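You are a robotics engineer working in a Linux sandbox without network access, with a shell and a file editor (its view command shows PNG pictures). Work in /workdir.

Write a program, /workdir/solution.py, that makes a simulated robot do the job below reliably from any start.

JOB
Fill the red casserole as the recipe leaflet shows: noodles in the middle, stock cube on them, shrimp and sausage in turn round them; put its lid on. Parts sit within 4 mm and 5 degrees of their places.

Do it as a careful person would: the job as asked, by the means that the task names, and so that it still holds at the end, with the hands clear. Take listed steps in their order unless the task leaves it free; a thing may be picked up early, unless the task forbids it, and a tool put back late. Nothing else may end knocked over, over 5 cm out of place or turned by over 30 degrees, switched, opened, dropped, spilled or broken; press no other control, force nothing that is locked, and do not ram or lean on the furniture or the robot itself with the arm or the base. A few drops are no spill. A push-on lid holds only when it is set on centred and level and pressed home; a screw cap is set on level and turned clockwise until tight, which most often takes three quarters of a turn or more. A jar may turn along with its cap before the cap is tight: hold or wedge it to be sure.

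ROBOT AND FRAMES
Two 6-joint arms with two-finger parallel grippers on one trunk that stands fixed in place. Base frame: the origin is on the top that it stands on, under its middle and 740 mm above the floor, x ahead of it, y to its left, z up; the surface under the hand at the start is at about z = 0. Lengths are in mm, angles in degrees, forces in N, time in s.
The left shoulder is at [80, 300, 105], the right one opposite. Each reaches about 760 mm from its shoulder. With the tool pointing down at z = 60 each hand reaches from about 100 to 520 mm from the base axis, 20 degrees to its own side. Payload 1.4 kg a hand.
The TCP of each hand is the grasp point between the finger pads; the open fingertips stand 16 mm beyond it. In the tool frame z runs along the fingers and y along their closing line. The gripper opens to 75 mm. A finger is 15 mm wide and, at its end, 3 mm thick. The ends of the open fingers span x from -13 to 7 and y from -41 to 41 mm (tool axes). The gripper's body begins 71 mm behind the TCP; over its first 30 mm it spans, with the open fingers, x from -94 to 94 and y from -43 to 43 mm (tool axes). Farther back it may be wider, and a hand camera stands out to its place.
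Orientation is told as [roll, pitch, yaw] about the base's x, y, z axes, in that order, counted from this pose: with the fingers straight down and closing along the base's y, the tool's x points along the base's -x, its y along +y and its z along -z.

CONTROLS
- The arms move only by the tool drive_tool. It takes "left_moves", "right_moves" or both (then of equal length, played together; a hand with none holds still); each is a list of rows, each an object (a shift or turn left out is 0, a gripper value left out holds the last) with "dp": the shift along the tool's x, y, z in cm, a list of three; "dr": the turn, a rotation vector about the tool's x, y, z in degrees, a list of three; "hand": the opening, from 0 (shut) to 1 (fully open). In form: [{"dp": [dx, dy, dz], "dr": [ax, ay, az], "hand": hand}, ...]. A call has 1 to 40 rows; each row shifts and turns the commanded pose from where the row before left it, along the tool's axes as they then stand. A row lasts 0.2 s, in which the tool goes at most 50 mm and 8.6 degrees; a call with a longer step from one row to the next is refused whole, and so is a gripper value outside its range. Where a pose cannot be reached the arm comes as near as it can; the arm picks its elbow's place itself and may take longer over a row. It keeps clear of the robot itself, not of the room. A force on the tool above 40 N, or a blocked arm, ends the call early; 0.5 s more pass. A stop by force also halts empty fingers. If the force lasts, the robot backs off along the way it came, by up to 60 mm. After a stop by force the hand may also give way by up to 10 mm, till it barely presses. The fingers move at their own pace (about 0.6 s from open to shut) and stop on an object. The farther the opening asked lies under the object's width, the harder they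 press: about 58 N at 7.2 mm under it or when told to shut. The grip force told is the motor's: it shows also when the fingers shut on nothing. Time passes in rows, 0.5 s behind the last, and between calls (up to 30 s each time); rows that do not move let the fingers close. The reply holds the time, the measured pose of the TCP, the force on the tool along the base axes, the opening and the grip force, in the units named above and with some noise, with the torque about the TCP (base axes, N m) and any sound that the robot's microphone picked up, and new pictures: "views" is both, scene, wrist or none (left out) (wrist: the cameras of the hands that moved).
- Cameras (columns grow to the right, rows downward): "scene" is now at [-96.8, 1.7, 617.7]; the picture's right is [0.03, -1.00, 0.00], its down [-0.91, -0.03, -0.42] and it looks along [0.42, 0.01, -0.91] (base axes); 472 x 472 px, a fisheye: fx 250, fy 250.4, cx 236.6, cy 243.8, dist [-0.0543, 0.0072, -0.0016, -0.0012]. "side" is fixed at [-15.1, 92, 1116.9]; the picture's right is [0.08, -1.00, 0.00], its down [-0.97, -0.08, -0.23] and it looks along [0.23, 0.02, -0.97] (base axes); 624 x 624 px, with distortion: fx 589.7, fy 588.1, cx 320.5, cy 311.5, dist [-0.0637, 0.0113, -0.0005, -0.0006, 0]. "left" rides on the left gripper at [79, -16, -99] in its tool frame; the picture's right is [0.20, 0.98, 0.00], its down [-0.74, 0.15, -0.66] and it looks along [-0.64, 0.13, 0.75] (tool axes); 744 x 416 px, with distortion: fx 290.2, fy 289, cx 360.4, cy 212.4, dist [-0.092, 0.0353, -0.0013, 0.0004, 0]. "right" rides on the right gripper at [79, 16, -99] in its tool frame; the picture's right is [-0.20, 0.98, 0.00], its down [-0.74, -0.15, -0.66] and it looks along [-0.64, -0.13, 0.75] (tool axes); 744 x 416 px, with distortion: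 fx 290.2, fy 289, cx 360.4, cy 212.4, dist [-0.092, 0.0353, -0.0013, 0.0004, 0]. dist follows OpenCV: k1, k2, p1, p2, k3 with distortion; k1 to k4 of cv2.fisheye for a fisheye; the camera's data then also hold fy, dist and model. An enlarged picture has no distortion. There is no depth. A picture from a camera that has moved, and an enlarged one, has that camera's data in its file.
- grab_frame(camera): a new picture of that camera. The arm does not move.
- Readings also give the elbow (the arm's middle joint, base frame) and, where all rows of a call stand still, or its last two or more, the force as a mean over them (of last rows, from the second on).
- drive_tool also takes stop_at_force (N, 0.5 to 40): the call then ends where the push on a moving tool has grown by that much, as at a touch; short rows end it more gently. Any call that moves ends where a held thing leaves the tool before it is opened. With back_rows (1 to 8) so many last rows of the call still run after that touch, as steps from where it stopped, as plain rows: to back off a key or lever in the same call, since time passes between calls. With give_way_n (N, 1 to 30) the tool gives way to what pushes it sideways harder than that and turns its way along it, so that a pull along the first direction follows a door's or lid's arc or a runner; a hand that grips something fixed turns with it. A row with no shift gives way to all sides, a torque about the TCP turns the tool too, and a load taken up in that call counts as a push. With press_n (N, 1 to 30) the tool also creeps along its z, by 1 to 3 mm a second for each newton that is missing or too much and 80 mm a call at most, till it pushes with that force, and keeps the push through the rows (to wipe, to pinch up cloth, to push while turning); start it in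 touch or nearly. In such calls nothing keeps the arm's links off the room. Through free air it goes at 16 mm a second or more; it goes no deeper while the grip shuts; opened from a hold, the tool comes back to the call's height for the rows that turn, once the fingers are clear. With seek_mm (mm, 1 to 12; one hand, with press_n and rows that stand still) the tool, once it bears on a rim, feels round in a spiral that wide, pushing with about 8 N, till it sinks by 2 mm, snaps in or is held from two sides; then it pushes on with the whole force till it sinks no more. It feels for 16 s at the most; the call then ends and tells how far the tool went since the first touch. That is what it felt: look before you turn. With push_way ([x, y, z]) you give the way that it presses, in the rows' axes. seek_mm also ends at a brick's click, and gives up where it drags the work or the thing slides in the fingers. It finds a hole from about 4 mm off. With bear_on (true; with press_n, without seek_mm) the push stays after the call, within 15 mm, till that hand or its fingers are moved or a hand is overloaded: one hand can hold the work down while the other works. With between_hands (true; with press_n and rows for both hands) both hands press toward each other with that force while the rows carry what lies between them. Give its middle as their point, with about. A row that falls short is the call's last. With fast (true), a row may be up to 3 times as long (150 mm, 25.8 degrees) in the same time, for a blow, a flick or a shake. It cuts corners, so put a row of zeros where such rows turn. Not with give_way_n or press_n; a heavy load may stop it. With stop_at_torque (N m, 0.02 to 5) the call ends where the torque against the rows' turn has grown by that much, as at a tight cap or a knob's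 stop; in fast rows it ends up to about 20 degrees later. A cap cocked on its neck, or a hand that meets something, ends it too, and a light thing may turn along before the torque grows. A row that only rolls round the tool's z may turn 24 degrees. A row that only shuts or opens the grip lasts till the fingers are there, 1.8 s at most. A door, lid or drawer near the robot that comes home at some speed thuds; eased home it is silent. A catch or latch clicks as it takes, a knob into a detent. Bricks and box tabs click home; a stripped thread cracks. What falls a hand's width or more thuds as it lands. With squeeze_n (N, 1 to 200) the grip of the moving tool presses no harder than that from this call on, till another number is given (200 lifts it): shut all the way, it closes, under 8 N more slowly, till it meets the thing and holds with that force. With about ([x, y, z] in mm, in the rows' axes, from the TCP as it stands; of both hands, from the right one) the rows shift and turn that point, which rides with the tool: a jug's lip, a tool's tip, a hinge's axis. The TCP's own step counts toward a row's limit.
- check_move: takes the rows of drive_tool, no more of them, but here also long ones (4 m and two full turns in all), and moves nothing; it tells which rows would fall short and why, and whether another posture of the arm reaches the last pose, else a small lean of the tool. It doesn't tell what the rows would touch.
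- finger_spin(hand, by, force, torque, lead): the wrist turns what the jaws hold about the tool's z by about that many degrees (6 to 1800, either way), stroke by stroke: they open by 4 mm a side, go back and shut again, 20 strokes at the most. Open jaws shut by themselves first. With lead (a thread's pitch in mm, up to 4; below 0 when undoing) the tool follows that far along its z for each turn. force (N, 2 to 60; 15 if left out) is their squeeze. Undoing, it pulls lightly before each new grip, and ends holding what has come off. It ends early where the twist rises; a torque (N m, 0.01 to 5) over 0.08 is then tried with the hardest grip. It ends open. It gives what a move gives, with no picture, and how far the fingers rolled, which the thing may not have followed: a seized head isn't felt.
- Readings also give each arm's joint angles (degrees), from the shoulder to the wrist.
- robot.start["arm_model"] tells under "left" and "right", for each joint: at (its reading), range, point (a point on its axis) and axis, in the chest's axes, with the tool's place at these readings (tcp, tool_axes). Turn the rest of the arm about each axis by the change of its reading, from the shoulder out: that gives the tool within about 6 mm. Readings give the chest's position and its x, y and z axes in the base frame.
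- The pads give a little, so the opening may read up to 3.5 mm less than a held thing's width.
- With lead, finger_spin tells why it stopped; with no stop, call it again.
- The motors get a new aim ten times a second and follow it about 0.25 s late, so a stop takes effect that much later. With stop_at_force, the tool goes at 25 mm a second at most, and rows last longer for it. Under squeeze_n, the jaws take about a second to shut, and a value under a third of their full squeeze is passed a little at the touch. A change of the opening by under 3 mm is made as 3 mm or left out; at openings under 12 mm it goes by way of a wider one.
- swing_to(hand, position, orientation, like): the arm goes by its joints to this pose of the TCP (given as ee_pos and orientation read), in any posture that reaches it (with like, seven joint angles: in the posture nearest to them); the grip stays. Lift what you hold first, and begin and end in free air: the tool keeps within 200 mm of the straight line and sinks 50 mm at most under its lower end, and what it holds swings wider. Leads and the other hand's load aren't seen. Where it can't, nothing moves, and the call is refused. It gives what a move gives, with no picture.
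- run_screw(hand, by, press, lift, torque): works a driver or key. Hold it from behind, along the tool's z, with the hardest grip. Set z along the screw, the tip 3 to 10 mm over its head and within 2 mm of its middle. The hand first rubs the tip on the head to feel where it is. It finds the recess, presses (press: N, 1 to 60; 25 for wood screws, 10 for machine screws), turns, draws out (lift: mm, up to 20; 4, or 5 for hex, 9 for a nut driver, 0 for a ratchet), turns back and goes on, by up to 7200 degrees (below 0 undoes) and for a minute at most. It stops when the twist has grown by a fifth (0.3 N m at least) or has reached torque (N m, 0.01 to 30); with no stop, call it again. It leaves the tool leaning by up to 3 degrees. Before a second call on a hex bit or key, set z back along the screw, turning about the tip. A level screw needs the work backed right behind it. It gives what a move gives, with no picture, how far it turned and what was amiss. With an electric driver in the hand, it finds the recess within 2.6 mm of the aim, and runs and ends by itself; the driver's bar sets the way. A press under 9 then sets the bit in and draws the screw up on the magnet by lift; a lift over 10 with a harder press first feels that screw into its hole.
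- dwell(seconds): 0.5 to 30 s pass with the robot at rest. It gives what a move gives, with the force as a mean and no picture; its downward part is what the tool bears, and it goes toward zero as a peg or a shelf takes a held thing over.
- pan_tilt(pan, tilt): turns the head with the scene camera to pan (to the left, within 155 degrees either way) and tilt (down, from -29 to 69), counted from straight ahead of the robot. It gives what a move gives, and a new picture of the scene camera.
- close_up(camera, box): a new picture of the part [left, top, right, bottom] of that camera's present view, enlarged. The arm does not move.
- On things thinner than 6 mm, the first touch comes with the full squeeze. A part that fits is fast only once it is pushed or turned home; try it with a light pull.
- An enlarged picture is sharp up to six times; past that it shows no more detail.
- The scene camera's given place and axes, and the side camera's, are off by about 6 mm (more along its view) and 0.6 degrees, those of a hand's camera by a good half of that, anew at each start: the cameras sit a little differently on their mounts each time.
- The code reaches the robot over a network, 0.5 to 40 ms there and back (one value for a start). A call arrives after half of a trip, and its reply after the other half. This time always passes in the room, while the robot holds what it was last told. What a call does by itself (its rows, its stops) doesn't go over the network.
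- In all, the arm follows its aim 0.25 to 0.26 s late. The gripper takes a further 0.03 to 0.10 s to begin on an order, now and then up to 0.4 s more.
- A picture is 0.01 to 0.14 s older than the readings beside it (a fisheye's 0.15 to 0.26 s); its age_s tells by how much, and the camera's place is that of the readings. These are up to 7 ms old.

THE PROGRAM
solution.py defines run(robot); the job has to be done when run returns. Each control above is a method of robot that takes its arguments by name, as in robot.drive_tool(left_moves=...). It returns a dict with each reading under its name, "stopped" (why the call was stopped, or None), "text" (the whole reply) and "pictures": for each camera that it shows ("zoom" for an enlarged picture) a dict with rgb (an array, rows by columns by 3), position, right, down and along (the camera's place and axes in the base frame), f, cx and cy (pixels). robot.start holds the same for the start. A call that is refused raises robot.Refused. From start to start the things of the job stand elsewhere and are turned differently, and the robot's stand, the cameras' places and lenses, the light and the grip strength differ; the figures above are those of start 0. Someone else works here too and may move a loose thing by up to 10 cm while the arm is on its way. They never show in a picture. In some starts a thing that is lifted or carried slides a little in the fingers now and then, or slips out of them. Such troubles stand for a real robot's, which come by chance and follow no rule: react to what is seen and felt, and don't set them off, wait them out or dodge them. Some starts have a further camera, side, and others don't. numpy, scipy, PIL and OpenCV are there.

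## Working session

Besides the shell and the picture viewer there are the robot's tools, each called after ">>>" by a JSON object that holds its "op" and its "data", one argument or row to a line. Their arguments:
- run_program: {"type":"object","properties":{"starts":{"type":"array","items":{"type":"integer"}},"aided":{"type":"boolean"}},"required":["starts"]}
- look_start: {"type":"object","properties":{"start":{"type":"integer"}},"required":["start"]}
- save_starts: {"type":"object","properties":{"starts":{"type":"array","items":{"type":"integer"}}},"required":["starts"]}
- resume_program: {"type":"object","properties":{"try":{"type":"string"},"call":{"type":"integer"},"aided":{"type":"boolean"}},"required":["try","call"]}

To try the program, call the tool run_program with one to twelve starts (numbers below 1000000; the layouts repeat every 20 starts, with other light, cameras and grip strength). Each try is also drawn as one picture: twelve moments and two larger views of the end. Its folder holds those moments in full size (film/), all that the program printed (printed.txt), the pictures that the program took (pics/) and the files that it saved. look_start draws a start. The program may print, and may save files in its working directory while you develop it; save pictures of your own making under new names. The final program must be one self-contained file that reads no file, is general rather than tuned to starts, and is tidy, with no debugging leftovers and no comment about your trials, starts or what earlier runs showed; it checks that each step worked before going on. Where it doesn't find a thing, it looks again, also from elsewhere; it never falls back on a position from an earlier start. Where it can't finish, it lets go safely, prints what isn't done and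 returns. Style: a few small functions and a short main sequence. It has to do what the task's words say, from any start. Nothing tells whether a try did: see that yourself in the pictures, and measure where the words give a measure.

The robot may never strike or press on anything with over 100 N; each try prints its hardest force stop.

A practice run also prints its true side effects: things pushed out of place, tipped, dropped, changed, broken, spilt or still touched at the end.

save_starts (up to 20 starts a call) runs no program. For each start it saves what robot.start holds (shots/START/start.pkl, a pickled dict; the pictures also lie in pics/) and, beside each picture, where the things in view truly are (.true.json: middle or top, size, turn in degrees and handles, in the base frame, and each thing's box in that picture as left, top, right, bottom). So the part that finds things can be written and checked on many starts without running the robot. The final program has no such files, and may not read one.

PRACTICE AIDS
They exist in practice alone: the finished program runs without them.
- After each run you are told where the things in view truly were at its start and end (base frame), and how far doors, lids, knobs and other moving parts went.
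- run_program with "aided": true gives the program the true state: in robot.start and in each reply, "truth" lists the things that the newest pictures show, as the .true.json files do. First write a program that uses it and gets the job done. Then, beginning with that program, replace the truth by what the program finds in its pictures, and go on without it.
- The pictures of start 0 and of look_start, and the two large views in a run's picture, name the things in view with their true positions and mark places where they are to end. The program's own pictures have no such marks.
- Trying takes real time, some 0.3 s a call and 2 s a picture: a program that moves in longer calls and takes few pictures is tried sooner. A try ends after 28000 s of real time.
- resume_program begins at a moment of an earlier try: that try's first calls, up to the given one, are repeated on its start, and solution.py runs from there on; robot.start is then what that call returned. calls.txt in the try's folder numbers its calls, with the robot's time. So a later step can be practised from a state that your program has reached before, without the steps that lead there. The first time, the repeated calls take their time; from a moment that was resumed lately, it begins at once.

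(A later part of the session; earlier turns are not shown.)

```bash
cd /workdir; cat src/h_moves.py
```

```text
# ---------------------------------------------------------------- looking with the hands

def around(point, radius):
    return point + grid((-radius, radius), (-radius, radius), (-radius / 3, radius / 3))


def look_down(arm, scene, point, radius, distances=(230, 260, 300)):
    cost, joints = overhead(arm, scene, point, distances)
    if cost == np.inf:
        raise Trouble(f'the {arm.name} hand has no view from above')
    rise(arm)
    if arm.opening < 70:
        arm.grip(75)
    travel(arm, scene, joints)
    return arm.look(around(point, radius))


def best_placed(arms, scene, point):
    """The arm with the best view of a point from high above; the other one is parked."""
    chosen = min(arms, key=lambda arm: overhead(arm, scene, point, (330,))[0])
    for arm in arms:
        if arm is not chosen:
            park(arm, scene)
    return chosen


def casserole_in(view, scene):
    """The casserole's pose in a hand's view, which has to be about where it is believed to be."""
    pot, marks = fit_casserole(view, scene.pot, 12, [5, 5, 2, .3, .3, 1.5])
    print('  ring', untwist(inv(scene.pot) @ pot).round(1), marks.shape[1])  # DEBUG
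    if marks.shape[1] < 20 or np.greater(difference(pot, scene.pot), (6, 3)).any():
        raise Trouble('the casserole is not where it was')
    return pot


def refit(view, thing, reach):
    """Corrects the pose of a thing that lies level; tells whether it is there."""
    pose, quality = fit_thing([view], thing.kind, thing.pose, [4, 4, .4, .3, .3, 8], reach)
    if quality > .5:
        thing.pose, thing.quality = pose, quality
    return quality > .5


def inspect(arms, scene, unsure=False):
    """Looks into the casserole, from a second height if need be, and measures each thing in it."""
    middle, expected = scene.pot[:3, 3], scene.contents()
    arm = best_placed(arms, scene, middle)
    for distance in (330, 290):
        view = look_down(arm, scene, middle, 125, (distance,))
        correction = scene.pot @ inv(casserole_in(view, scene))
        view.pose = correction @ view.pose
        found = [thing for thing in expected if refit(view, thing, 7)]
        if len(found) < len(expected) or unsure:
            free = view.silhouette([apply(scene.pot, circle(RIM_RADIUS - 6, RIM_Z))]) & view.clear
            for thing in found:
                free &= ~view.silhouette(thing.shapes(2)) | ((view.warmth > 0) & (thing.kind is NOODLES))
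            found += find_things(view, free, scene.ground)
        if len(found) >= len(expected):
            break
    scene.things = [thing for thing in scene.things if thing not in expected] + found
    scene.vantage = arm, distance, correction
    for thing in found:
        view = arm.look(around(thing.middle, max(thing.kind.half) + 8))
        view.pose = correction @ view.pose
        refit(scene.unhidden(view, thing), thing, 4)
        out = (thing.middle - middle)[:2]
        thing.pose = shift(*out / norm(out) * thing.kind.sheen * (norm(out) > 65)) @ thing.pose
    print('  insp', *[f'{t.kind.name[:2]}{t.quality:.1f}{TRUE(t.kind, t.pose)}' for t in found if t.quality < .6 or t is found[-1]])  # DEBUG


def search(arms, scene, kind):
    """Looks with the hands for things that the head does not see: all round the casserole and over the board."""
    spots = [*apply(scene.pot, circle(165, 15, 6)), *apply(scene.board, grid((0, -120, 150, 280), (0, -120), (15,)))]
    doubtful = [thing.middle for thing in scene.things if thing.sighting and thing.quality < .7]
    for spot in doubtful + spots:
        arm = best_placed(arms, scene, spot)
        if overhead(arm, scene, spot, (330,))[0] < np.inf:
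            scene.take_in(look_down(arm, scene, spot, 130, (330,)))
        found = [thing for thing in scene.things if thing.kind.family is kind and not scene.inside(thing.middle)]
        if found:
            park(arm, scene)
            return found
    raise Trouble(f'no {kind.name} is to be seen')


def confirm(scene, thing, quality):
    """Gives up on a thing that does not fit what a hand sees."""
    if quality < .4:
        name = thing.kind.name
        if not scene.inside(thing.middle):
            thing.kind, thing.quality = OTHER, .3
        raise Trouble(f'the {name} is not where it was')


def size_up(arm, scene, thing):
    """Looks down on a thing, and corrects its pose and those of its neighbours."""
    view = look_down(arm, scene, thing.middle, max(thing.kind.half) + 40)
    family, before = thing.kind.family, thing.middle
    scene.take_in(view)
    if thing.kind.family is not family:
        raise Trouble(f'what looked like a {family.name} is something else')
    kind, pose, quality = recognise([view], [(thing.kind, thing.pose)] + guesses(view, family, before, 16, scene.ground))
    print('  size', kind.name, (pose[:3, 3] - before).round(1), round(quality, 2))  # DEBUG
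    confirm(scene, thing, quality)
    thing.kind, thing.pose, thing.quality = kind, pose, quality
    for other in scene.things:
        if other is not thing and norm(other.middle - before) < 100 and not scene.inside(other.middle):
            guess = shift(*(thing.middle - before)[:2]) @ other.pose
            pose, quality = fit_thing([view], other.kind, guess, [6, 6, .5, .2, .2, 10], 9)
            if quality > .5:
                other.pose = pose
    return view


# ---------------------------------------------------------------- handling

def hover(arm, scene, tool, opening):
    """Brings the hand, opened as far as given, to just above a tool pose."""
    path = column(arm, raised(tool, HOVER))
    rise(arm)
    travel(arm, scene, path[-1])
    arm.grip(opening)
    arm.follow(path[-2::-1], 14)
    with suppress(Hindered, Blocked):
        arm.settle(raised(tool, HOVER), 2)


def descend(arm, scene, tool, slack, pause=3):
    """Goes down to a tool pose, taking aim anew on the way; it has to end within a slack sideways and upward."""
    with suppress(Hindered, Blocked):
        for height, within in ((HOVER / 2, 3), (pause, 2 if pause < 5 else 1)):
            if arm.pose[2, 3] > tool[2, 3] + height + 4:
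                arm.line(raised(tool, height + 2))
            arm.settle(raised(tool, height), within)
        arm.settle(tool, 1)
    lack = shortfall(tool, arm.pose)
    if norm(lack[:3]) > 3: print('  LACK', lack.round(1), arm.upthrust)  # DEBUG
    if np.greater((norm(lack[:2]), abs(lack[2])), slack).any():
        scene.failures.append((arm, tool))
        raise Trouble(f'the {arm.name} hand does not get down')


def align(top, near, thing):
    """Shifts a view from above, and a thing seen in it, to agree with a near view, which tells the hand's own error."""
    miss = fit_thing([near], thing.kind, thing.pose, [8, 8, 8, .2, .2, 3], 11)[0][:3, 3] - thing.middle
    sight = thing.middle - near.pose[:3, 3]
    across = np.cross(sight, thing.middle - top.pose[:3, 3])
    across, upward = (way / norm(way) for way in (across, np.cross(sight, across)))
    slip = shift(*across * np.clip(across @ miss, -10, 10) + upward * np.clip(upward @ miss, -3, 3))
    top.pose, thing.pose = slip @ top.pose, slip @ thing.pose


def measure(scene, thing, top, near):
    """Corrects the kind and pose of a thing by a view from above and one from near by."""
    views = [scene.unhidden(view, thing) for view in (top, near)]
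    align(*views, thing)
    others = [guess for guess in guesses(top, thing.kind.family, thing.middle, 5, scene.ground)
              if guess[0] is not thing.kind and thing.quality < .9]
    kind, pose, quality = recognise(views, [(thing.kind, thing.pose)] + others, .08 if scene.may_tip(thing) else .22)
    print('  meas', kind.name[:3], bool(kind.upright) * 'L', 'tilt', slant(pose).round(), 'q', round(quality, 2), TRUE(kind, pose))  # DEBUG
    confirm(scene, thing, quality)
    thing.kind, thing.pose = kind, pose


def reach_for(arms, scene, move, goals):
    """Brings the hand over a thing, measures it from two sides and plans anew until the plan holds."""
    arm, thing = move.arm, move.thing
    top = size_up(arm, scene, thing)
    for _ in range(4):
        move, planned = choose_move(arms, [arm], scene, [thing], goals), thing.kind
        if not has_room(arm, scene, move.frame, move.grasp, TAKING_GAP, thing):
            break
        hover(arm, scene, move.tool, move.opening)
        measure(scene, thing, top, arm.look(around(thing.middle, max(planned.half) + 16)))
        frame = nearest_alike(thing.kind, thing.pose, move.frame)
        print('  hover', untwist(inv(move.frame) @ frame).round(1), 'cost', round(move.cost), 'tool', slant(move.tool @ DOWN).round())  # DEBUG
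        if planned.turns > 4 and slant(frame) < 5:
            frame = shift(*(frame - move.frame)[:3, 3]) @ move.frame
        as_planned = thing.kind is planned and np.less(difference(frame, move.frame), (8, 8)).all()
        if as_planned and has_room(arm, scene, frame, move.grasp, TAKING_GAP, thing):
            return replace(move, frame=frame)
    raise Trouble(f'the fingers have no room beside the {thing.kind.name}')


def take(scene, move):
    """Grips the thing below the hand and checks the grip."""
    arm, thing, grasp = move.arm, move.thing, move.grasp
    descend(arm, scene, move.tool, (4, thing.kind.half[2] / 2 + 1))
    NOTE('take', arm=arm.name, kind=thing.kind.name, tool=arm.pose, plan=move.tool, frame=move.frame, pot=scene.pot); before = TRUE(thing.kind, move.frame)  # DEBUG
    arm.grip(0, squeeze_n=thing.kind.squeeze)
    print('  grip', round(arm.opening, 1), 'of', round(grasp.width, 1), 'left', untwist(inv(move.tool) @ arm.pose).round(1), before, TRUE(thing.kind, move.frame))  # DEBUG
    if not grasp.least < arm.opening < grasp.width + 3:
        scene.failures.append((arm, move.tool))
        arm.grip(move.opening)
        raise Trouble(f'the fingers missed the {thing.kind.name}')
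    hold = inv(arm.pose) @ move.frame
    hold[1, 3] = inv(grasp.pose)[1, 3]
    arm.load = Load(thing, hold, arm.opening, move.frame)
    scene.things = [other for other in scene.things if other is not thing]


def check_load(arm, view):
    """Notes whether the load has slid in the fingers; a small change is put down to the picture."""
    load = arm.load
    if arm.opening < load.width - 9:
        raise Trouble(f'the {load.thing.kind.name} has slipped out')
    pose, quality = fit_thing([view], load.thing.kind, arm.pose @ load.hold, [4, 4, 3, 5, 5, 5], 9)
    print('  held', untwist(inv(load.hold) @ inv(arm.pose) @ pose).round(1), round(quality, 2), round(arm.opening, 1), TRUE(load.thing.kind, arm.pose @ load.hold))  # DEBUG
    if quality > .7 and np.greater(difference(pose, arm.pose @ load.hold), (8, 14)).any():
        print('  SLID')  # DEBUG
        load.hold = inv(arm.pose) @ pose


def set_down(arm, scene, goal, error):
    """Carries the load to a pose, allowing for the error with which the arm meets it, and lets go of it there."""
    load, kind = arm.load, arm.load.thing.kind
    top, aim = TRAVEL_Z + 40 * (kind is KNOB), about(goal, error)
    rise(arm, top)
    travel(arm, scene, column(arm, aim @ inv(load.hold), top)[-1], 25)
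    view = arm.look()
    check_load(arm, view)
    if scene.inside(goal[:3, 3]):
        casserole_in(view, scene)
    tool = aim @ inv(load.hold)
    if not has_room(arm, scene, goal, Grasp(inv(load.hold), load.width), 0):
        scene.failures.append((arm, tool))
        raise Trouble(f'the {kind.name} sits too badly in the fingers')
    arm.follow(column(arm, raised(tool, HOVER * .6), top)[-2::-1], 12)
    descend(arm, scene, tool, *(((6, 12), 11) if kind is KNOB else ((6, 5.5), 3)))
    NOTE('down', arm=arm.name, kind=kind.name, tool=arm.pose, plan=tool, frame=goal, pot=scene.pot); text = untwist(inv(aim) @ arm.pose @ load.hold).round(1), 'error', untwist(error)[[0, 1, 5]].round(1), TRUE(kind, goal)  # DEBUG
    let_go(arm)
    print('  down', *text, TRUE(kind, goal))  # DEBUG
    if scene.inside(goal[:3, 3]):
        scene.things.append(Thing(kind, goal))
    else:
        scene.stops.append(goal[:3, 3])


def let_go(arm):
    arm.load = None
    with suppress(Hindered):
        arm.grip(min(arm.opening + 2 * LEAVING_GAP + 1, 75))
    with suppress(Hindered):
        arm.edge(raised(arm.pose, HOVER / 2), 5)
    rise(arm)


def put_aside(arm, scene):
    """Sets the load down on a free spot, or else where it was taken from."""
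    load = arm.load
    goals = np.array([load.origin])
    if load.thing.kind is not KNOB:
        goals = np.vstack([resting(load.thing.kind, free_spots(scene, load.thing)).reshape(-1, 4, 4), goals])
    costs = grasp_costs(arm, scene, goals, [Grasp(inv(load.hold), load.width)], LEAVING_GAP, None)
    tool = shift(z=1) @ (goals[costs.argmin()] if costs.min() < TOUCHING else load.origin) @ inv(load.hold)
    top = TRAVEL_Z + 40 * (load.thing.kind is KNOB)
    path = column(arm, tool, top)
    rise(arm, top)
    travel(arm, scene, path[-1], 25)
    arm.follow(path[-2::-1], 10)
    let_go(arm)


def clear_away(arms, scene):
    """Frees the hands, whatever they were doing, and parks them."""
    for arm, _ in product(arms, range(3)):
        try:
            if arm.load and arm.opening > 8:
                put_aside(arm, scene)
            arm.load = None
            park(arm, scene)
        except Trouble as trouble:
            print('While clearing away:', trouble)
            with suppress(Trouble):
                arm.back_away()


def transfer(arms, scene, things, goals):
    """Takes one of the things to one of the goals, or nearer to that. The arms are parked at first.

    A thing in the casserole is known better than the arm meets it, so it is moved by just what it lacks.
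    """
    move = choose_move(arms, arms, scene, things, goals)
    print(' move', move.thing.kind.name, move.thing.middle.round(), move.arm.name, round(move.cost), '->', move.goal[:3, 3].round(), slant(move.goal).round())  # DEBUG
    known, error = move.thing.pose, np.eye(4)
    try:
        move = reach_for(arms, scene, move, goals)
    except Trouble:
        scene.failures.append((move.arm, move.tool))
        raise
    take(scene, move)
    known = nearest_alike(move.thing.kind, known, move.frame)
    if scene.inside(known[:3, 3]) and np.less(difference(known, move.frame), (8, 9)).all():
        error = shift(*(move.frame - known)[:2, 3]) @ turn('z', heading(move.frame @ inv(known)))
    set_down(move.arm, scene, move.goal, error)
    return move


def pushes(thing, place):
    """Ways to push a noodle block toward a place: the gain, the frame where it is met, the length, the block's move."""
    pose = nearest_alike(NOODLES, thing.pose, place)
    for yaw, along in [*product((90, -90), (0, -18, 18, -32, 32)), *product((0, 180), (0, -12, 12))]:
        face = turn('z', yaw)
        offset = inv(place @ face) @ pose @ face
        lever = along - np.clip(along, -7, 7)
        effect = -np.array([750, np.degrees(lever)]) / (750 + lever ** 2)     # mm and degrees for each mm pushed
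        error, yields = np.array([offset[1, 3], heading(offset)]) / TOLERANCE, effect / TOLERANCE
        length = -error @ yields / (yields @ yields)
        if length > 1:
            touch = shift(*(pose @ face @ shift(along, NOODLES.half[yaw % 180 == 0]) - place)[:3, 3]) @ place @ face
            moved = about(pose, shift(*touch[:3, 1] * effect[0] * length) @ turn('z', effect[1] * length))
            yield -length * error @ yields - abs(along) / 500, touch, length, moved


def push_home(arms, scene):
    """Pushes a noodle block with the shut fingers where that helps most."""
    places = scene.pot @ dict(RECIPE)[NOODLES]
    options = [(*push, thing) for thing in scene.contents() if thing.kind is NOODLES
               for push in pushes(thing, min(places, key=lambda place: misfit(thing, place)))]
    for gain, touch, length, moved, thing in sorted(options, key=lambda option: -option[0]):
        frames = touch @ shift(y=FINGER_BACK + PUSHING_GAP) @ alike(BLADE)
        costs = np.array([grasp_costs(arm, scene, frames, grasps(BLADE), 0, None) for arm in arms])
        if costs.min() < TOUCHING:
            which, way, tilt = np.unravel_index(costs.argmin(), costs.shape)
            arm, start, inward = arms[which], frames[way] @ grasps(BLADE)[tilt].pose, -touch[:3, 1]
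            lack = 0
            if thing.pushed and thing.pushed[0] @ inward > .9:
                lack = np.clip((thing.pushed[1] - thing.middle) @ inward, 0, 2.5)
            length += lack
            print(' push', round(lack, 1), arm.name, (inv(thing.pose) @ touch)[:2, 3].round(), round(length, 1), round(gain, 2), costs.min().round(), TRUE(NOODLES, moved))  # DEBUG
            hover(arm, scene, start, 0)
            descend(arm, scene, start, (4, 5))
            if length > 5:
                arm.line(shift(*inward * (PUSHING_GAP + length - 5)) @ start, 4)
            arm.nudge(start[:3, 3] + inward * (PUSHING_GAP + length), inward)
            thing.pose, thing.pushed = moved, (inward, moved[:3, 3] + lack * inward)
            arm.edge(shift(*-inward * 4) @ arm.pose, 3)
            arm.edge(raised(arm.pose, HOVER / 2), 5)
            rise(arm)
            print('  pushed', TRUE(NOODLES, moved))  # DEBUG
            return
    raise Trouble('the fingers have no room beside the noodles')
```

```bash
cd /workdir; cat src/i_main.py
```

```text
# ---------------------------------------------------------------- the job

def open_step(scene, limits):
    """The first kind in the recipe that is not yet in place, the numbers of its open places and its spare things."""
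    for kind, places in RECIPE:
        spare, numbers = [thing for thing in scene.things if thing.kind.family is kind], []
        for number, place in enumerate(scene.pot @ places):
            good = [thing for thing in spare if misfit(thing, place) < limits[kind, number]]
            if good:
                spare.remove(good[0])
                limits[kind, number] = max(limits[kind, number], .8)
            else:
                numbers.append(number)
        if numbers:
            return kind, numbers, spare
    return None


def bring(arms, scene, things, places):
    """Moves one of the things to one of the places; a second noodle block is set down a finger's width off."""
    kind = things[0].kind.family
    if kind is NOODLES and any(other.kind is NOODLES and other not in things for other in scene.contents()):
        places = shift(*(places[:, :2, 3] - scene.pot[:2, 3]).T / 2) @ places
    return transfer(arms, scene, things, np.vstack(places[:, None] @ alike(kind)))


def fill_one(arms, scene, limits, kind, numbers, spare):
    """Fetches the next thing, or puts right one that lies wrongly; each such try asks a little less of it."""
    places = dict(zip(numbers, scene.pot @ dict(RECIPE)[kind][numbers]))
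    strays = [thing for thing in spare if scene.inside(thing.middle)]
    if not strays:
        move = bring(arms, scene, spare or search(arms, scene, kind), np.array([*places.values()]))
        if scene.inside(move.goal[:3, 3]):
            inspect(arms, scene)
        return
    thing, number = min(product(strays, numbers), key=lambda pair: misfit(pair[0], places[pair[1]]))
    limits[kind, number] += .04
    try:
        if kind is NOODLES and misfit(thing, places[number]) < 5:
            push_home(arms, scene)
        else:
            bring(arms, scene, [thing], places[number][None])
    except Trouble:
        limits[kind, number] += .08
        raise
    inspect(arms, scene)


def fill(arms, scene):
    limits = {(kind, number): .62 for kind, places in RECIPE for number in range(len(places))}
    troubles, unsure = 0, False
    for _ in range(80):
        try:
            clear_away(arms, scene)
            scene.survey()
            if unsure:
                inspect(arms, scene, unsure)
                clear_away(arms, scene)
            unsure, step = False, open_step(scene, limits)
            print(' '.join(f'{t.kind.name[:2]}{min(misfit(t, p) for p in scene.pot @ dict(RECIPE)[t.kind.family]):.2f}' for t in scene.contents() if t.kind.family in dict(RECIPE)))  # DEBUG
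            if not step:
                return
            fill_one(arms, scene, limits, *step)
        except Trouble as trouble:
            print('Looking again:', trouble)
            troubles, unsure = troubles + 1, True
            if troubles > 24:
                raise
    raise Trouble('the parts did not all come to their places')


def not_in_place(scene):
    """The names of the parts that were last measured outside what the job allows, or are missing."""
    return [kind.name for kind, places in RECIPE for place in scene.pot @ places
            if not any(thing.kind is kind and misfit(thing, place) <= 1 for thing in scene.contents())]


def knob_on_casserole(scene, seat):
    """The lid's knob as it is seen from where the filling was measured, or None if it is not over the casserole."""
    arm, distance, correction = scene.vantage
    view = look_down(arm, scene, scene.pot[:3, 3], 125, (distance,))
    view.pose = correction @ view.pose
    knob = Thing(*recognise([view], guesses(view, KNOB, seat[:3, 3], 60, scene.ground)))
    view = arm.look(around(knob.middle, 28))
    view.pose = correction @ view.pose
    return knob if refit(view, knob, 4) else None


def put_lid_on(arms, scene):
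    for attempt in range(8):
        try:
            clear_away(arms, scene)
            seat = scene.pot @ shift(z=SEAT_Z + KNOB_Z)
            knob = knob_on_casserole(scene, seat) if attempt else None
            print(' lid', knob and ((knob.pose - seat)[:3, 3], knob.quality))  # DEBUG
            if knob and norm((knob.pose - seat)[:2, 3]) < 2 + .15 * attempt:
                return
            clear_away(arms, scene)
            if not knob:
                scene.survey()
                knob, seat = Thing(KNOB, scene.lid @ shift(z=KNOB_Z)), scene.pot @ shift(z=SEAT_Z + KNOB_Z)
            scene.things = [thing for thing in scene.things if thing.kind is not KNOB]
            transfer(arms, scene, [knob], seat @ shift(z=-1.5) @ alike(KNOB))
        except Trouble as trouble:
            print('Looking again:', trouble)
    raise Trouble('the lid is not seated')


def calibrated(arms, scene):
    """The arms that could be calibrated, each in a time in which the casserole stood still."""
    ready = []
    for arm, _ in product(arms, range(3)):
        if arm not in ready:
            try:
                calibrate(arm, scene)
                ready.append(arm)
            except Trouble as trouble:
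                print('Looking again:', trouble)
            clear_away(arms, scene)
            if scene.follow_casserole() and arm in ready:
                ready.remove(arm)
            if arm not in ready:
                arm.flaws = FLAWS.copy()
    if not ready:
        raise Trouble('no arm could be calibrated')
    return ready


def run(robot):
    arms, scene = [Arm(robot, 'left'), Arm(robot, 'right')], None
    try:
        for arm in arms:
            arm.follow([arm.parked * [0, 1, 1, 1, 1, 1], arm.parked])
        scene = Scene(robot)
        ready = calibrated(arms, scene)
        fill(ready, scene)
        put_lid_on(ready, scene)
        print('The casserole is filled and its lid is on.')
    except (Trouble, robot.Refused) as trouble:
        print(f'Not done, and the lid is not on: {trouble}.')
    if scene:
        clear_away(arms, scene)
        if not_in_place(scene):
            print('Not done, since these are not in their places:', ', '.join(not_in_place(scene)))
```

```bash
cd /workdir; cat src/a_geometry.py src/b_arm.py
```

```text
"""Fills the red casserole as its recipe leaflet shows, then puts the lid on.

Lengths are in mm and angles in degrees. A pose is a 4 x 4 matrix in the base frame.
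"""
import re
from contextlib import suppress
from dataclasses import dataclass, replace
from functools import cache, cached_property
from itertools import product

import cv2
import numpy as np
from numpy.linalg import inv, norm
from scipy.optimize import least_squares
from scipy.spatial.transform import Rotation


class Trouble(Exception):
    """A step did not work."""


class Hindered(Trouble):
    """A move falls short, as when the robot's own body is in its way."""


class Blocked(Trouble):
    """The tool bears on something before it is down."""


# ---------------------------------------------------------------- poses

def shift(x=0.0, y=0.0, z=0.0):
    offsets = np.stack(np.broadcast_arrays(x, y, z), -1)
    pose = np.tile(np.eye(4), offsets.shape[:-1] + (1, 1))
    pose[..., :3, 3] = offsets
    return pose


def turn(axis, degrees):
    angle = np.radians(degrees)
    i, j = ('xyz'.index(axis) + 1) % 3, ('xyz'.index(axis) + 2) % 3
    pose = np.tile(np.eye(4), np.shape(angle) + (1, 1))
    pose[..., i, i] = pose[..., j, j] = np.cos(angle)
    pose[..., j, i], pose[..., i, j] = np.sin(angle), -np.sin(angle)
    return pose


def twist(numbers):
    """The pose of a shift and a rotation vector."""
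    pose = shift(*numbers[:3])
    pose[:3, :3] = Rotation.from_rotvec(numbers[3:], degrees=True).as_matrix()
    return pose


def untwist(pose):
    return np.r_[pose[:3, 3], Rotation.from_matrix(pose[:3, :3]).as_rotvec(degrees=True)]


def apply(pose, points):
    return np.asarray(points) @ np.swapaxes(pose[..., :3, :3], -1, -2) + pose[..., None, :3, 3]


def heading(pose):
    return np.degrees(np.arctan2(pose[1, 0], pose[0, 0]))


def slant(pose):
    return np.degrees(np.arccos(np.clip(pose[..., 2, 2], -1, 1)))


def difference(pose, other):
    """How far apart two poses are, in mm and in degrees."""
    change = untwist(inv(pose) @ other)
    return norm(change[:3]), norm(change[3:])


def levelled(pose):
    return shift(*pose[:3, 3]) @ turn('z', heading(pose))


def about(pose, change):
    """The pose shifted, and turned about its own origin, along the base axes."""
    return shift(*pose[:3, 3]) @ change @ shift(*-pose[:3, 3]) @ pose


def grid(*axes):
    return np.array(list(product(*axes)), float)


def circle(radius, z=0.0, count=24):
    angle = np.linspace(0, 2 * np.pi, count, endpoint=False)
    return np.c_[radius * np.cos(angle), radius * np.sin(angle), np.full(count, z)]


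def soften(misses):
    """Shrinks large misses, so that they count for little in a least-squares fit."""
    return np.sign(misses) * np.sqrt(np.log1p(misses ** 2))


# ---------------------------------------------------------------- cameras

WARM = np.float32([1, -1.75, .75])


class View:
    """An enlarged picture, which has no distortion, with the pose of its camera and the shapes that block it."""

    def __init__(self, picture, pose, blocks=()):
        self.rgb, self.neutral = picture['rgb'].astype(np.float32), picture['neutral']
        self.focal, self.centre = picture['f'], np.array([picture['cx'], picture['cy']])
        self.pose = pose
        self.clear = np.pad(np.ones(np.subtract(self.rgb.shape[:2], 8), bool), 4) & ~self.silhouette(blocks)

    @cached_property
    def logs(self):
        return np.log(cv2.GaussianBlur(self.rgb, (0, 0), 1) + 12)

    def contrast(self, weights):
        image = self.logs @ np.float32(weights)
        return image - np.median(image[::4, ::4])

    @cached_property
    def warmth(self):
        """Red and brown are positive, yellow and green negative; wood, white and grey are zero."""
        image = self.logs @ WARM
        image = image - np.clip(np.median(image[::4, ::4]), self.neutral - .015, self.neutral + .015)
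        disc = cv2.getStructuringElement(cv2.MORPH_ELLIPSE, (int(self.focal / 55) * 2 + 1,) * 2)
        surroundings = np.clip(2 * cv2.morphologyEx(image, cv2.MORPH_CLOSE, disc) - .04, 0, .12)
        red, _, blue = np.moveaxis(self.rgb, 2, 0)
        burnt_out = np.clip((red - 232) / 12, 0, 1) * np.clip((red - blue - 3) / 8, 0, 1)
        return image + burnt_out * (surroundings > 0) * np.maximum(surroundings - image, 0)

    def pixels(self, points):
        return flatten(points, self.pose) * self.focal + self.centre

    def rays(self, pixels):
        """Directions in the camera's own axes."""
        return np.c_[(pixels - self.centre) / self.focal, np.ones(len(pixels))]

    def pixel_size(self, point):
        return norm(point - self.pose[:3, 3]) / self.focal

    def at_height(self, point, z):
        """Where the line of sight through a point is at a given height."""
        eye = self.pose[:3, 3]
        return eye + (point - eye) * (z - eye[2]) / (point[2] - eye[2])

    def sample(self, image, points):
        """The image at a two-dimensional array of points, NaN outside it."""
        pixels = self.pixels(points).astype(np.float32)
        return cv2.remap(np.float32(image), pixels, None, cv2.INTER_LINEAR, borderValue=(np.nan,) * 3)

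    def shows(self, points):
        column, row = np.clip(self.pixels(points), 0, np.subtract(self.clear.shape[::-1], 1)).astype(int).T
        return self.clear[row, column]

    def silhouette(self, shapes):
        return fill_hulls(self.rgb.shape[:2], map(self.pixels, shapes))


def flatten(points, camera):
    local = (points - camera[:3, 3]) @ camera[:3, :3]
    return local[..., :2] / np.maximum(local[..., 2:], 1)


def fill_hulls(size, pixel_sets):
    mask = np.zeros(size, np.uint8)
    for pixels in pixel_sets:
        cv2.fillConvexPoly(mask, cv2.convexHull(np.int32(np.clip(pixels, -1e5, 1e5).round())), 1)
    return mask > 0


def camera_pose(picture):
    pose = shift(*picture['position'])
    pose[:3, :3] = Rotation.from_matrix(np.c_[picture['right'], picture['down'], picture['along']]).as_matrix()
    return pose


def close_up(robot, name, pose, points):
    """A picture that just holds the points, or the whole view if there are none."""
    lens = robot.start['pictures'][name]
    size = np.array(lens['rgb'].shape[1::-1])
    low, high = np.zeros(2), size
    if points is not None:
        local = apply(inv(pose), points)
        aside = norm(local[:, :2], axis=1)
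        angle = np.minimum(np.arctan2(aside, local[:, 2]), 1.1)
        out = angle if lens.get('model') == 'fisheye' else np.tan(angle)
        out = out * (1 + lens['dist'][0] * out ** 2 + lens['dist'][1] * out ** 4)
        pixels = local[:, :2] * (lens['f'] * out / aside)[:, None] + [lens['cx'], lens['cy']]
        low, high = np.clip(pixels.min(0), 0, size - 60), np.clip(pixels.max(0), 60, size)
    picture = robot.close_up(camera=name, box=[int(side) for side in np.r_[low, high]])['pictures']['zoom']
    lit = lens['rgb'][lens['rgb'].min(2) > 40]
    return {**picture, 'neutral': np.median(np.log(lit + 12.) @ WARM)}


# ---------------------------------------------------------------- arms

UPPER_ARM, FOREARM, WRIST, ELBOW_BEND = 264.0, 252.2, 74.0, 13.76
LINKS = [shift(x=20), shift(z=UPPER_ARM), shift(z=FOREARM), shift(z=WRIST), shift(), shift(44, 0, 166.3)]
LOWEST = np.array([-130, -80, 22, -85, -82, -114])
HIGHEST = np.array([130, 110, 168, 86, 82, 114])
DOWN = turn('y', 180)

# How an arm differs from its readings: what is expected, and how far off that may be.
FLAWS = np.array([[0, 0, 0, 0, -.8, 0],                      # shoulder mount
                  [0, 0, 0, 0, 0, 0],                        # camera mount
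                  [0, 0, 0, 0, 0, 0],                        # joint offsets
                  [0, .04, .1, .3, .85, 0],                  # sag per N m
                  [.21, .05, .03, .08, .11, .04]])           # slack in the gears
FLAW_SPREAD = np.array([[12, 12, 6, .5, .5, .1], [2, 2, 2.5, .3, .3, .3], [2, 1.5, 1.5, 2.5, 2, 4],
                        [1e-3, .03, .06, .15, .2, 1e-3], [.04, .03, .02, .04, .05, .03]])


def forward(shoulder, joints):
    angles = joints + ELBOW_BEND * np.array([0, 0, -1, 1, 0, 0])
    pose = shoulder
    for number, (axis, link) in enumerate(zip('zyyyxz', LINKS)):
        pose = pose @ turn(axis, angles[..., number]) @ link
    return pose


def inverse(shoulder, pose, elbow=None):
    """The joint angles for tool poses, NaN where the arm is too short. A known elbow angle steadies them."""
    wrist = inv(shoulder) @ pose @ inv(LINKS[5])
    swing = np.degrees(np.arctan2(wrist[..., 1, 3], wrist[..., 0, 3]))
    wrist = turn('z', -swing) @ wrist
    pitch = np.arctan2(wrist[..., 0, 2], wrist[..., 2, 2]) % (2 * np.pi)
    out = wrist[..., 0, 3] - LINKS[0][0, 3] - WRIST * np.sin(pitch)
    up = wrist[..., 2, 3] - WRIST * np.cos(pitch)
    with np.errstate(invalid='ignore'):
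        bend = np.arccos((out ** 2 + up ** 2 - UPPER_ARM ** 2 - FOREARM ** 2) / (2 * UPPER_ARM * FOREARM))
    bend = bend if elbow is None else np.radians(elbow - ELBOW_BEND)
    upper = np.arctan2(out, up) - np.arctan2(FOREARM * np.sin(bend), UPPER_ARM + FOREARM * np.cos(bend))
    elbow = bend + np.radians(ELBOW_BEND)
    lean = -np.arcsin(np.clip(wrist[..., 1, 2], -1, 1))
    roll = np.arctan2(wrist[..., 1, 0], wrist[..., 1, 1])
    return np.degrees(np.stack([np.radians(swing), upper, elbow, pitch - upper - elbow, lean, roll], -1))


def burden(joints):
    """The arm's weight on each joint, in N m."""
    upper, fore, wrist, lean = np.sin(np.radians([joints[1], joints[1:3].sum() - ELBOW_BEND,
                                                  joints[1:4].sum(), joints[4]]))
    return np.r_[0, np.cumsum([1.6 * wrist, 5 * fore, 8.5 * upper])[::-1], -.6 * lean, 0]


def rows_through(poses):
    return [{'dp': list(move[:3] / 10), 'dr': list(move[3:])} for move in map(untwist, inv(poses[:-1]) @ poses[1:])]


def fingers(opening):
    """The two fingers in the tool's axes, amply."""
    sections = ((18, -8, 6), (-12, -32, 8.5), (-37, -54, 18), (-55, -96, 26))
    return [np.array([(x, side * (opening / 2 + y), z) for z, back, thick in sections
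                      for x, y in product((back, 10), (-2.5, thick))]) for side in (1, -1)]


def shortfall(pose, actual):
    """What a pose lacks to be at another: x, y, z and heading."""
    return np.r_[(pose - actual)[:3, 3], heading(pose @ inv(actual))]


class Arm:
    """One arm with its camera. `motors` are the angles it reads, `joints` the true ones."""

    def __init__(self, robot, name):
        self.robot, self.name = robot, name
        self.side = 1 if name == 'left' else -1
        self.origin = shift(60, 300 * self.side, 105)
        self.parked = np.array([30. * self.side, -25, 80, 80, 0, 0])
        self.flaws = FLAWS.copy()
        self.read(robot.start)
        self.mount = inv(forward(self.origin, self.motors)) @ camera_pose(robot.start['pictures'][name])
        self.aim, self.adrift, self.load = self.motors, False, None
        self.friction, self.bias = np.array([.45, 1.3, 1, 1.1, .9, .9]), np.zeros(6)
        self.way, self.turned_at, self.play_then = np.zeros(6), self.motors, np.zeros(6)

    def read(self, reply):
        self.reading = {'position': reply[self.name + '_ee_pos'], 'orientation': reply[self.name + '_orientation'],
                        'like': reply[self.name + '_joint angles']}
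        pose = shift(*self.reading['position'])
        pose[:3, :3] = Rotation.from_euler('xyz', self.reading['orientation'], degrees=True).as_matrix()
        self.motors = inverse(self.origin, pose @ DOWN, self.reading['like'][3])
        self.opening, self.upthrust = reply[self.name + '_opening'], reply[self.name + '_force'][2]

    def play(self, motors):
        """Where each joint is within its slack, from -1 to 1."""
        return np.clip(self.play_then - (motors - self.turned_at) / np.maximum(self.flaws[4], .01), -1, 1)

    def true_joints(self, motors, play):
        return motors + self.flaws[2] + self.flaws[3] * burden(motors) + self.flaws[4] * play

    def camera_at(self, motors, play):
        return forward(self.shoulder, self.true_joints(motors, play)) @ self.lens

    @property
    def shoulder(self):
        return self.origin @ twist(self.flaws[0])

    @property
    def lens(self):
        return self.mount @ twist(self.flaws[1])

    @property
    def joints(self):
        return self.true_joints(self.motors, self.play(self.motors))

    @property
    def pose(self):
        return forward(self.shoulder, self.joints)

    def spare(self, joints):
        """Degrees left to the nearest joint limit, negative when out of reach."""
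        motors = joints - self.flaws[2]
        return np.nan_to_num(np.minimum(motors - LOWEST, HIGHEST - motors).min(-1), nan=-99)

    def look(self, points=None):
        picture = close_up(self.robot, self.name, self.pose @ self.lens, points)
        motors = inverse(self.origin, camera_pose(picture) @ inv(self.mount))
        motors = self.motors if np.isnan(motors).any() else motors
        camera = self.camera_at(motors, self.play(self.motors))
        view = View(picture, camera, [apply(camera @ inv(self.lens), finger) for finger in fingers(self.opening)])
        view.posture = motors, self.play(self.motors)
        return view

    def lead(self, motors):
        """How far the aim has to be ahead of the motors to overcome their friction and the load."""
        load = np.r_[1, .45 + .095 * abs(burden(motors)[1]), 1, 1, 1, 1]
        return self.way * self.friction * load + self.bias

    def rows_to(self, aim, step):
        aim = np.clip(aim, LOWEST - 1.5, HIGHEST + 1.5)
        span = aim - self.aim
        lengths = np.abs(span) @ np.array([11, 11, 9, 4.3, 3, .8]), np.abs(span).sum()
        for count in range(1, int(max(lengths[0] / step, lengths[1] / 8)) + 2):
            poses = forward(self.origin, self.aim + span * np.linspace(0, 1, count + 1)[:, None])
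            rows = rows_through(poses)
            if all(norm(row['dp']) <= step / 10 and norm(row['dr']) <= 8 for row in rows):
                break
        self.aim = aim
        return rows

    def allowed(self, path, opening):
        """Whether the robot's own body leaves room to go through true joint angles, once at the first of them."""
        way = np.vstack([np.linspace(self.joints, path[0], 4)[:-1], path])
        aims = [2 * joints - self.true_joints(joints, 0) for joints in way[1:]]
        aims = np.clip(aims + np.sign(np.diff(way, axis=0)) * self.friction, LOWEST - 1.5, HIGHEST + 1.5)
        rows = rows_through(forward(self.origin, np.vstack([self.aim, aims])))
        text = self.robot.check_move(**{self.name + '_moves': [{**row, 'hand': opening / 75} for row in rows]})['text']
        return all(int(last_short) < 3 for last_short in re.findall(r'(\d+) \(row', text))

    def back_away(self):
        """Moves up and away from the nearest part of the robot's body."""
        pose = forward(self.origin, self.aim)
        away = min(pose[:2, 3] - [(0, 0), (60, 300), (60, -300)], key=norm)
        self.drive(self.rows_to(inverse(self.origin, shift(*22 * away / norm(away), 20) @ pose), 20))

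    def relax(self):
        """Aims at where the arm is, which also sets the aim right after a move that fell short."""
        self.aim, self.way, self.adrift = self.motors, np.zeros(6), True
        with suppress(self.robot.Refused):
            self.read(self.robot.swing_to(hand=self.name, **self.reading))
            self.adrift = False

    def drive(self, rows, **options):
        for first in range(0, len(rows), 40):
            try:
                reply = self.robot.drive_tool(**{self.name + '_moves': rows[first:first + 40]}, **options)
            except self.robot.Refused as refusal:
                self.relax()
                raise Trouble(f'the {self.name} arm refused a move') from refusal
            self.read(reply)
            if reply['stopped'] or 'short by' in reply['text']:
                print('STOP', reply['stopped'], [x[58:170] for x in reply['text'].split('\n') if 'short' in x], self.aim.round(1), self.motors.round(1))  # DEBUG
                self.relax()
                trouble = Trouble if reply['stopped'] and 'would meet' not in reply['text'] else Hindered
                raise trouble(f"the {self.name} arm was stopped: {reply['stopped'] or 'it fell short'}")

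    def follow(self, path, step=40):
        """Goes through true joint angles, at most `step` mm in a row, and learns how far to aim ahead."""
        if self.adrift:
            self.relax()
        rows, motors, aim_before = [], self.motors, self.aim
        for joints in path:
            change = joints - self.true_joints(motors, self.play(motors))
            moving = np.abs(change) > .07
            turning = moving & (np.sign(change) != self.way)
            if turning.any():
                self.play_then = np.where(turning, self.play(motors), self.play_then)
                self.turned_at = np.where(turning, motors, self.turned_at)
                self.way = np.where(turning, np.sign(change), self.way)
                rows += self.rows_to(np.where(turning, motors + self.lead(motors), self.aim), 40)
            motors = np.where(moving, 2 * joints - self.true_joints(joints, -self.way), motors)
            rows += self.rows_to(np.where(moving, motors + self.lead(motors), self.aim), step)
        self.drive(rows + [{}] * (2 if step > 15 or not rows else 0))
        surplus = np.where(self.aim != aim_before, self.aim - self.motors - self.lead(self.motors), 0)
        lesson = .35 * surplus - .21 * np.clip(surplus, -.5, .5)
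        self.friction = np.clip(self.friction + lesson * self.way, .2, 2.5)
        self.bias = np.clip(self.bias + lesson, -1.5, 1.5)

    def line(self, pose, step=12):
        """Goes straight to a tool pose."""
        start = self.pose
        move = untwist(inv(start) @ pose)
        shares = np.linspace(0, 1, int(norm(move[:3]) / 12) + 2)[1:]
        path = inverse(self.shoulder, np.array([start @ twist(move * share) for share in shares]))
        if self.spare(path).min() < -2:
            raise Trouble(f'the {self.name} arm cannot reach')
        self.follow(path, step)

    def change_for(self, move, numbers, parts):
        """The turns of some joints by which the tool makes some parts of a small move in x, y, z and heading."""
        now, turns = self.pose, np.eye(6)[numbers]
        effects = np.array([shortfall(pose, now) for pose in forward(self.shoulder, self.joints + turns)])
        return np.linalg.lstsq(effects.T[parts], move[parts], rcond=None)[0] @ turns

    def edge(self, pose, most):
        """Goes to a pose near by with just the joints that step finely, unless that tips the tool too much."""
        change = self.change_for(shortfall(pose, self.pose), [1, 3, 4, 5], [0, 1, 2, 3])
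        if np.abs(change[:5]).max() < most and self.spare(self.joints + change) > 0:
            self.follow([self.joints + change], 12)
        else:
            self.line(pose)

    def settle(self, pose, within):
        """Brings the tool to a pose, but does not go on pressing if it stays above it."""
        learnt, lag = (self.friction, self.bias), 0
        for _ in range(6):
            if norm(shortfall(pose, self.pose) * [1, 1, .7, .7]) < within:
                return
            self.edge(pose, 1.5)
            above = (self.pose - pose)[2, 3]
            lag = lag + above if above > 1.5 else 0
            if lag > 7 and self.upthrust > 7:
                self.friction, self.bias = learnt
                self.relax()
                raise Blocked(f'the {self.name} hand bears on something')

    def nudge(self, point, way):
        """Moves the fingertips along a level way as far as a point, with the wrist alone and without overshooting."""
        for attempt in range(10):
            lacking = (point - self.pose[:3, 3]) @ way
            if lacking < .6:
                return
            step = lacking - np.clip(lacking - 1.2, 0, 2.5) + .3 * max(attempt - 3, 0)
            self.follow([self.joints + self.change_for(np.r_[step * way, 0], [3, 4, 5], [0, 1, 3])], 4)

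    def grip(self, opening, **options):
        self.drive([{'hand': opening / 75}], **options)
```

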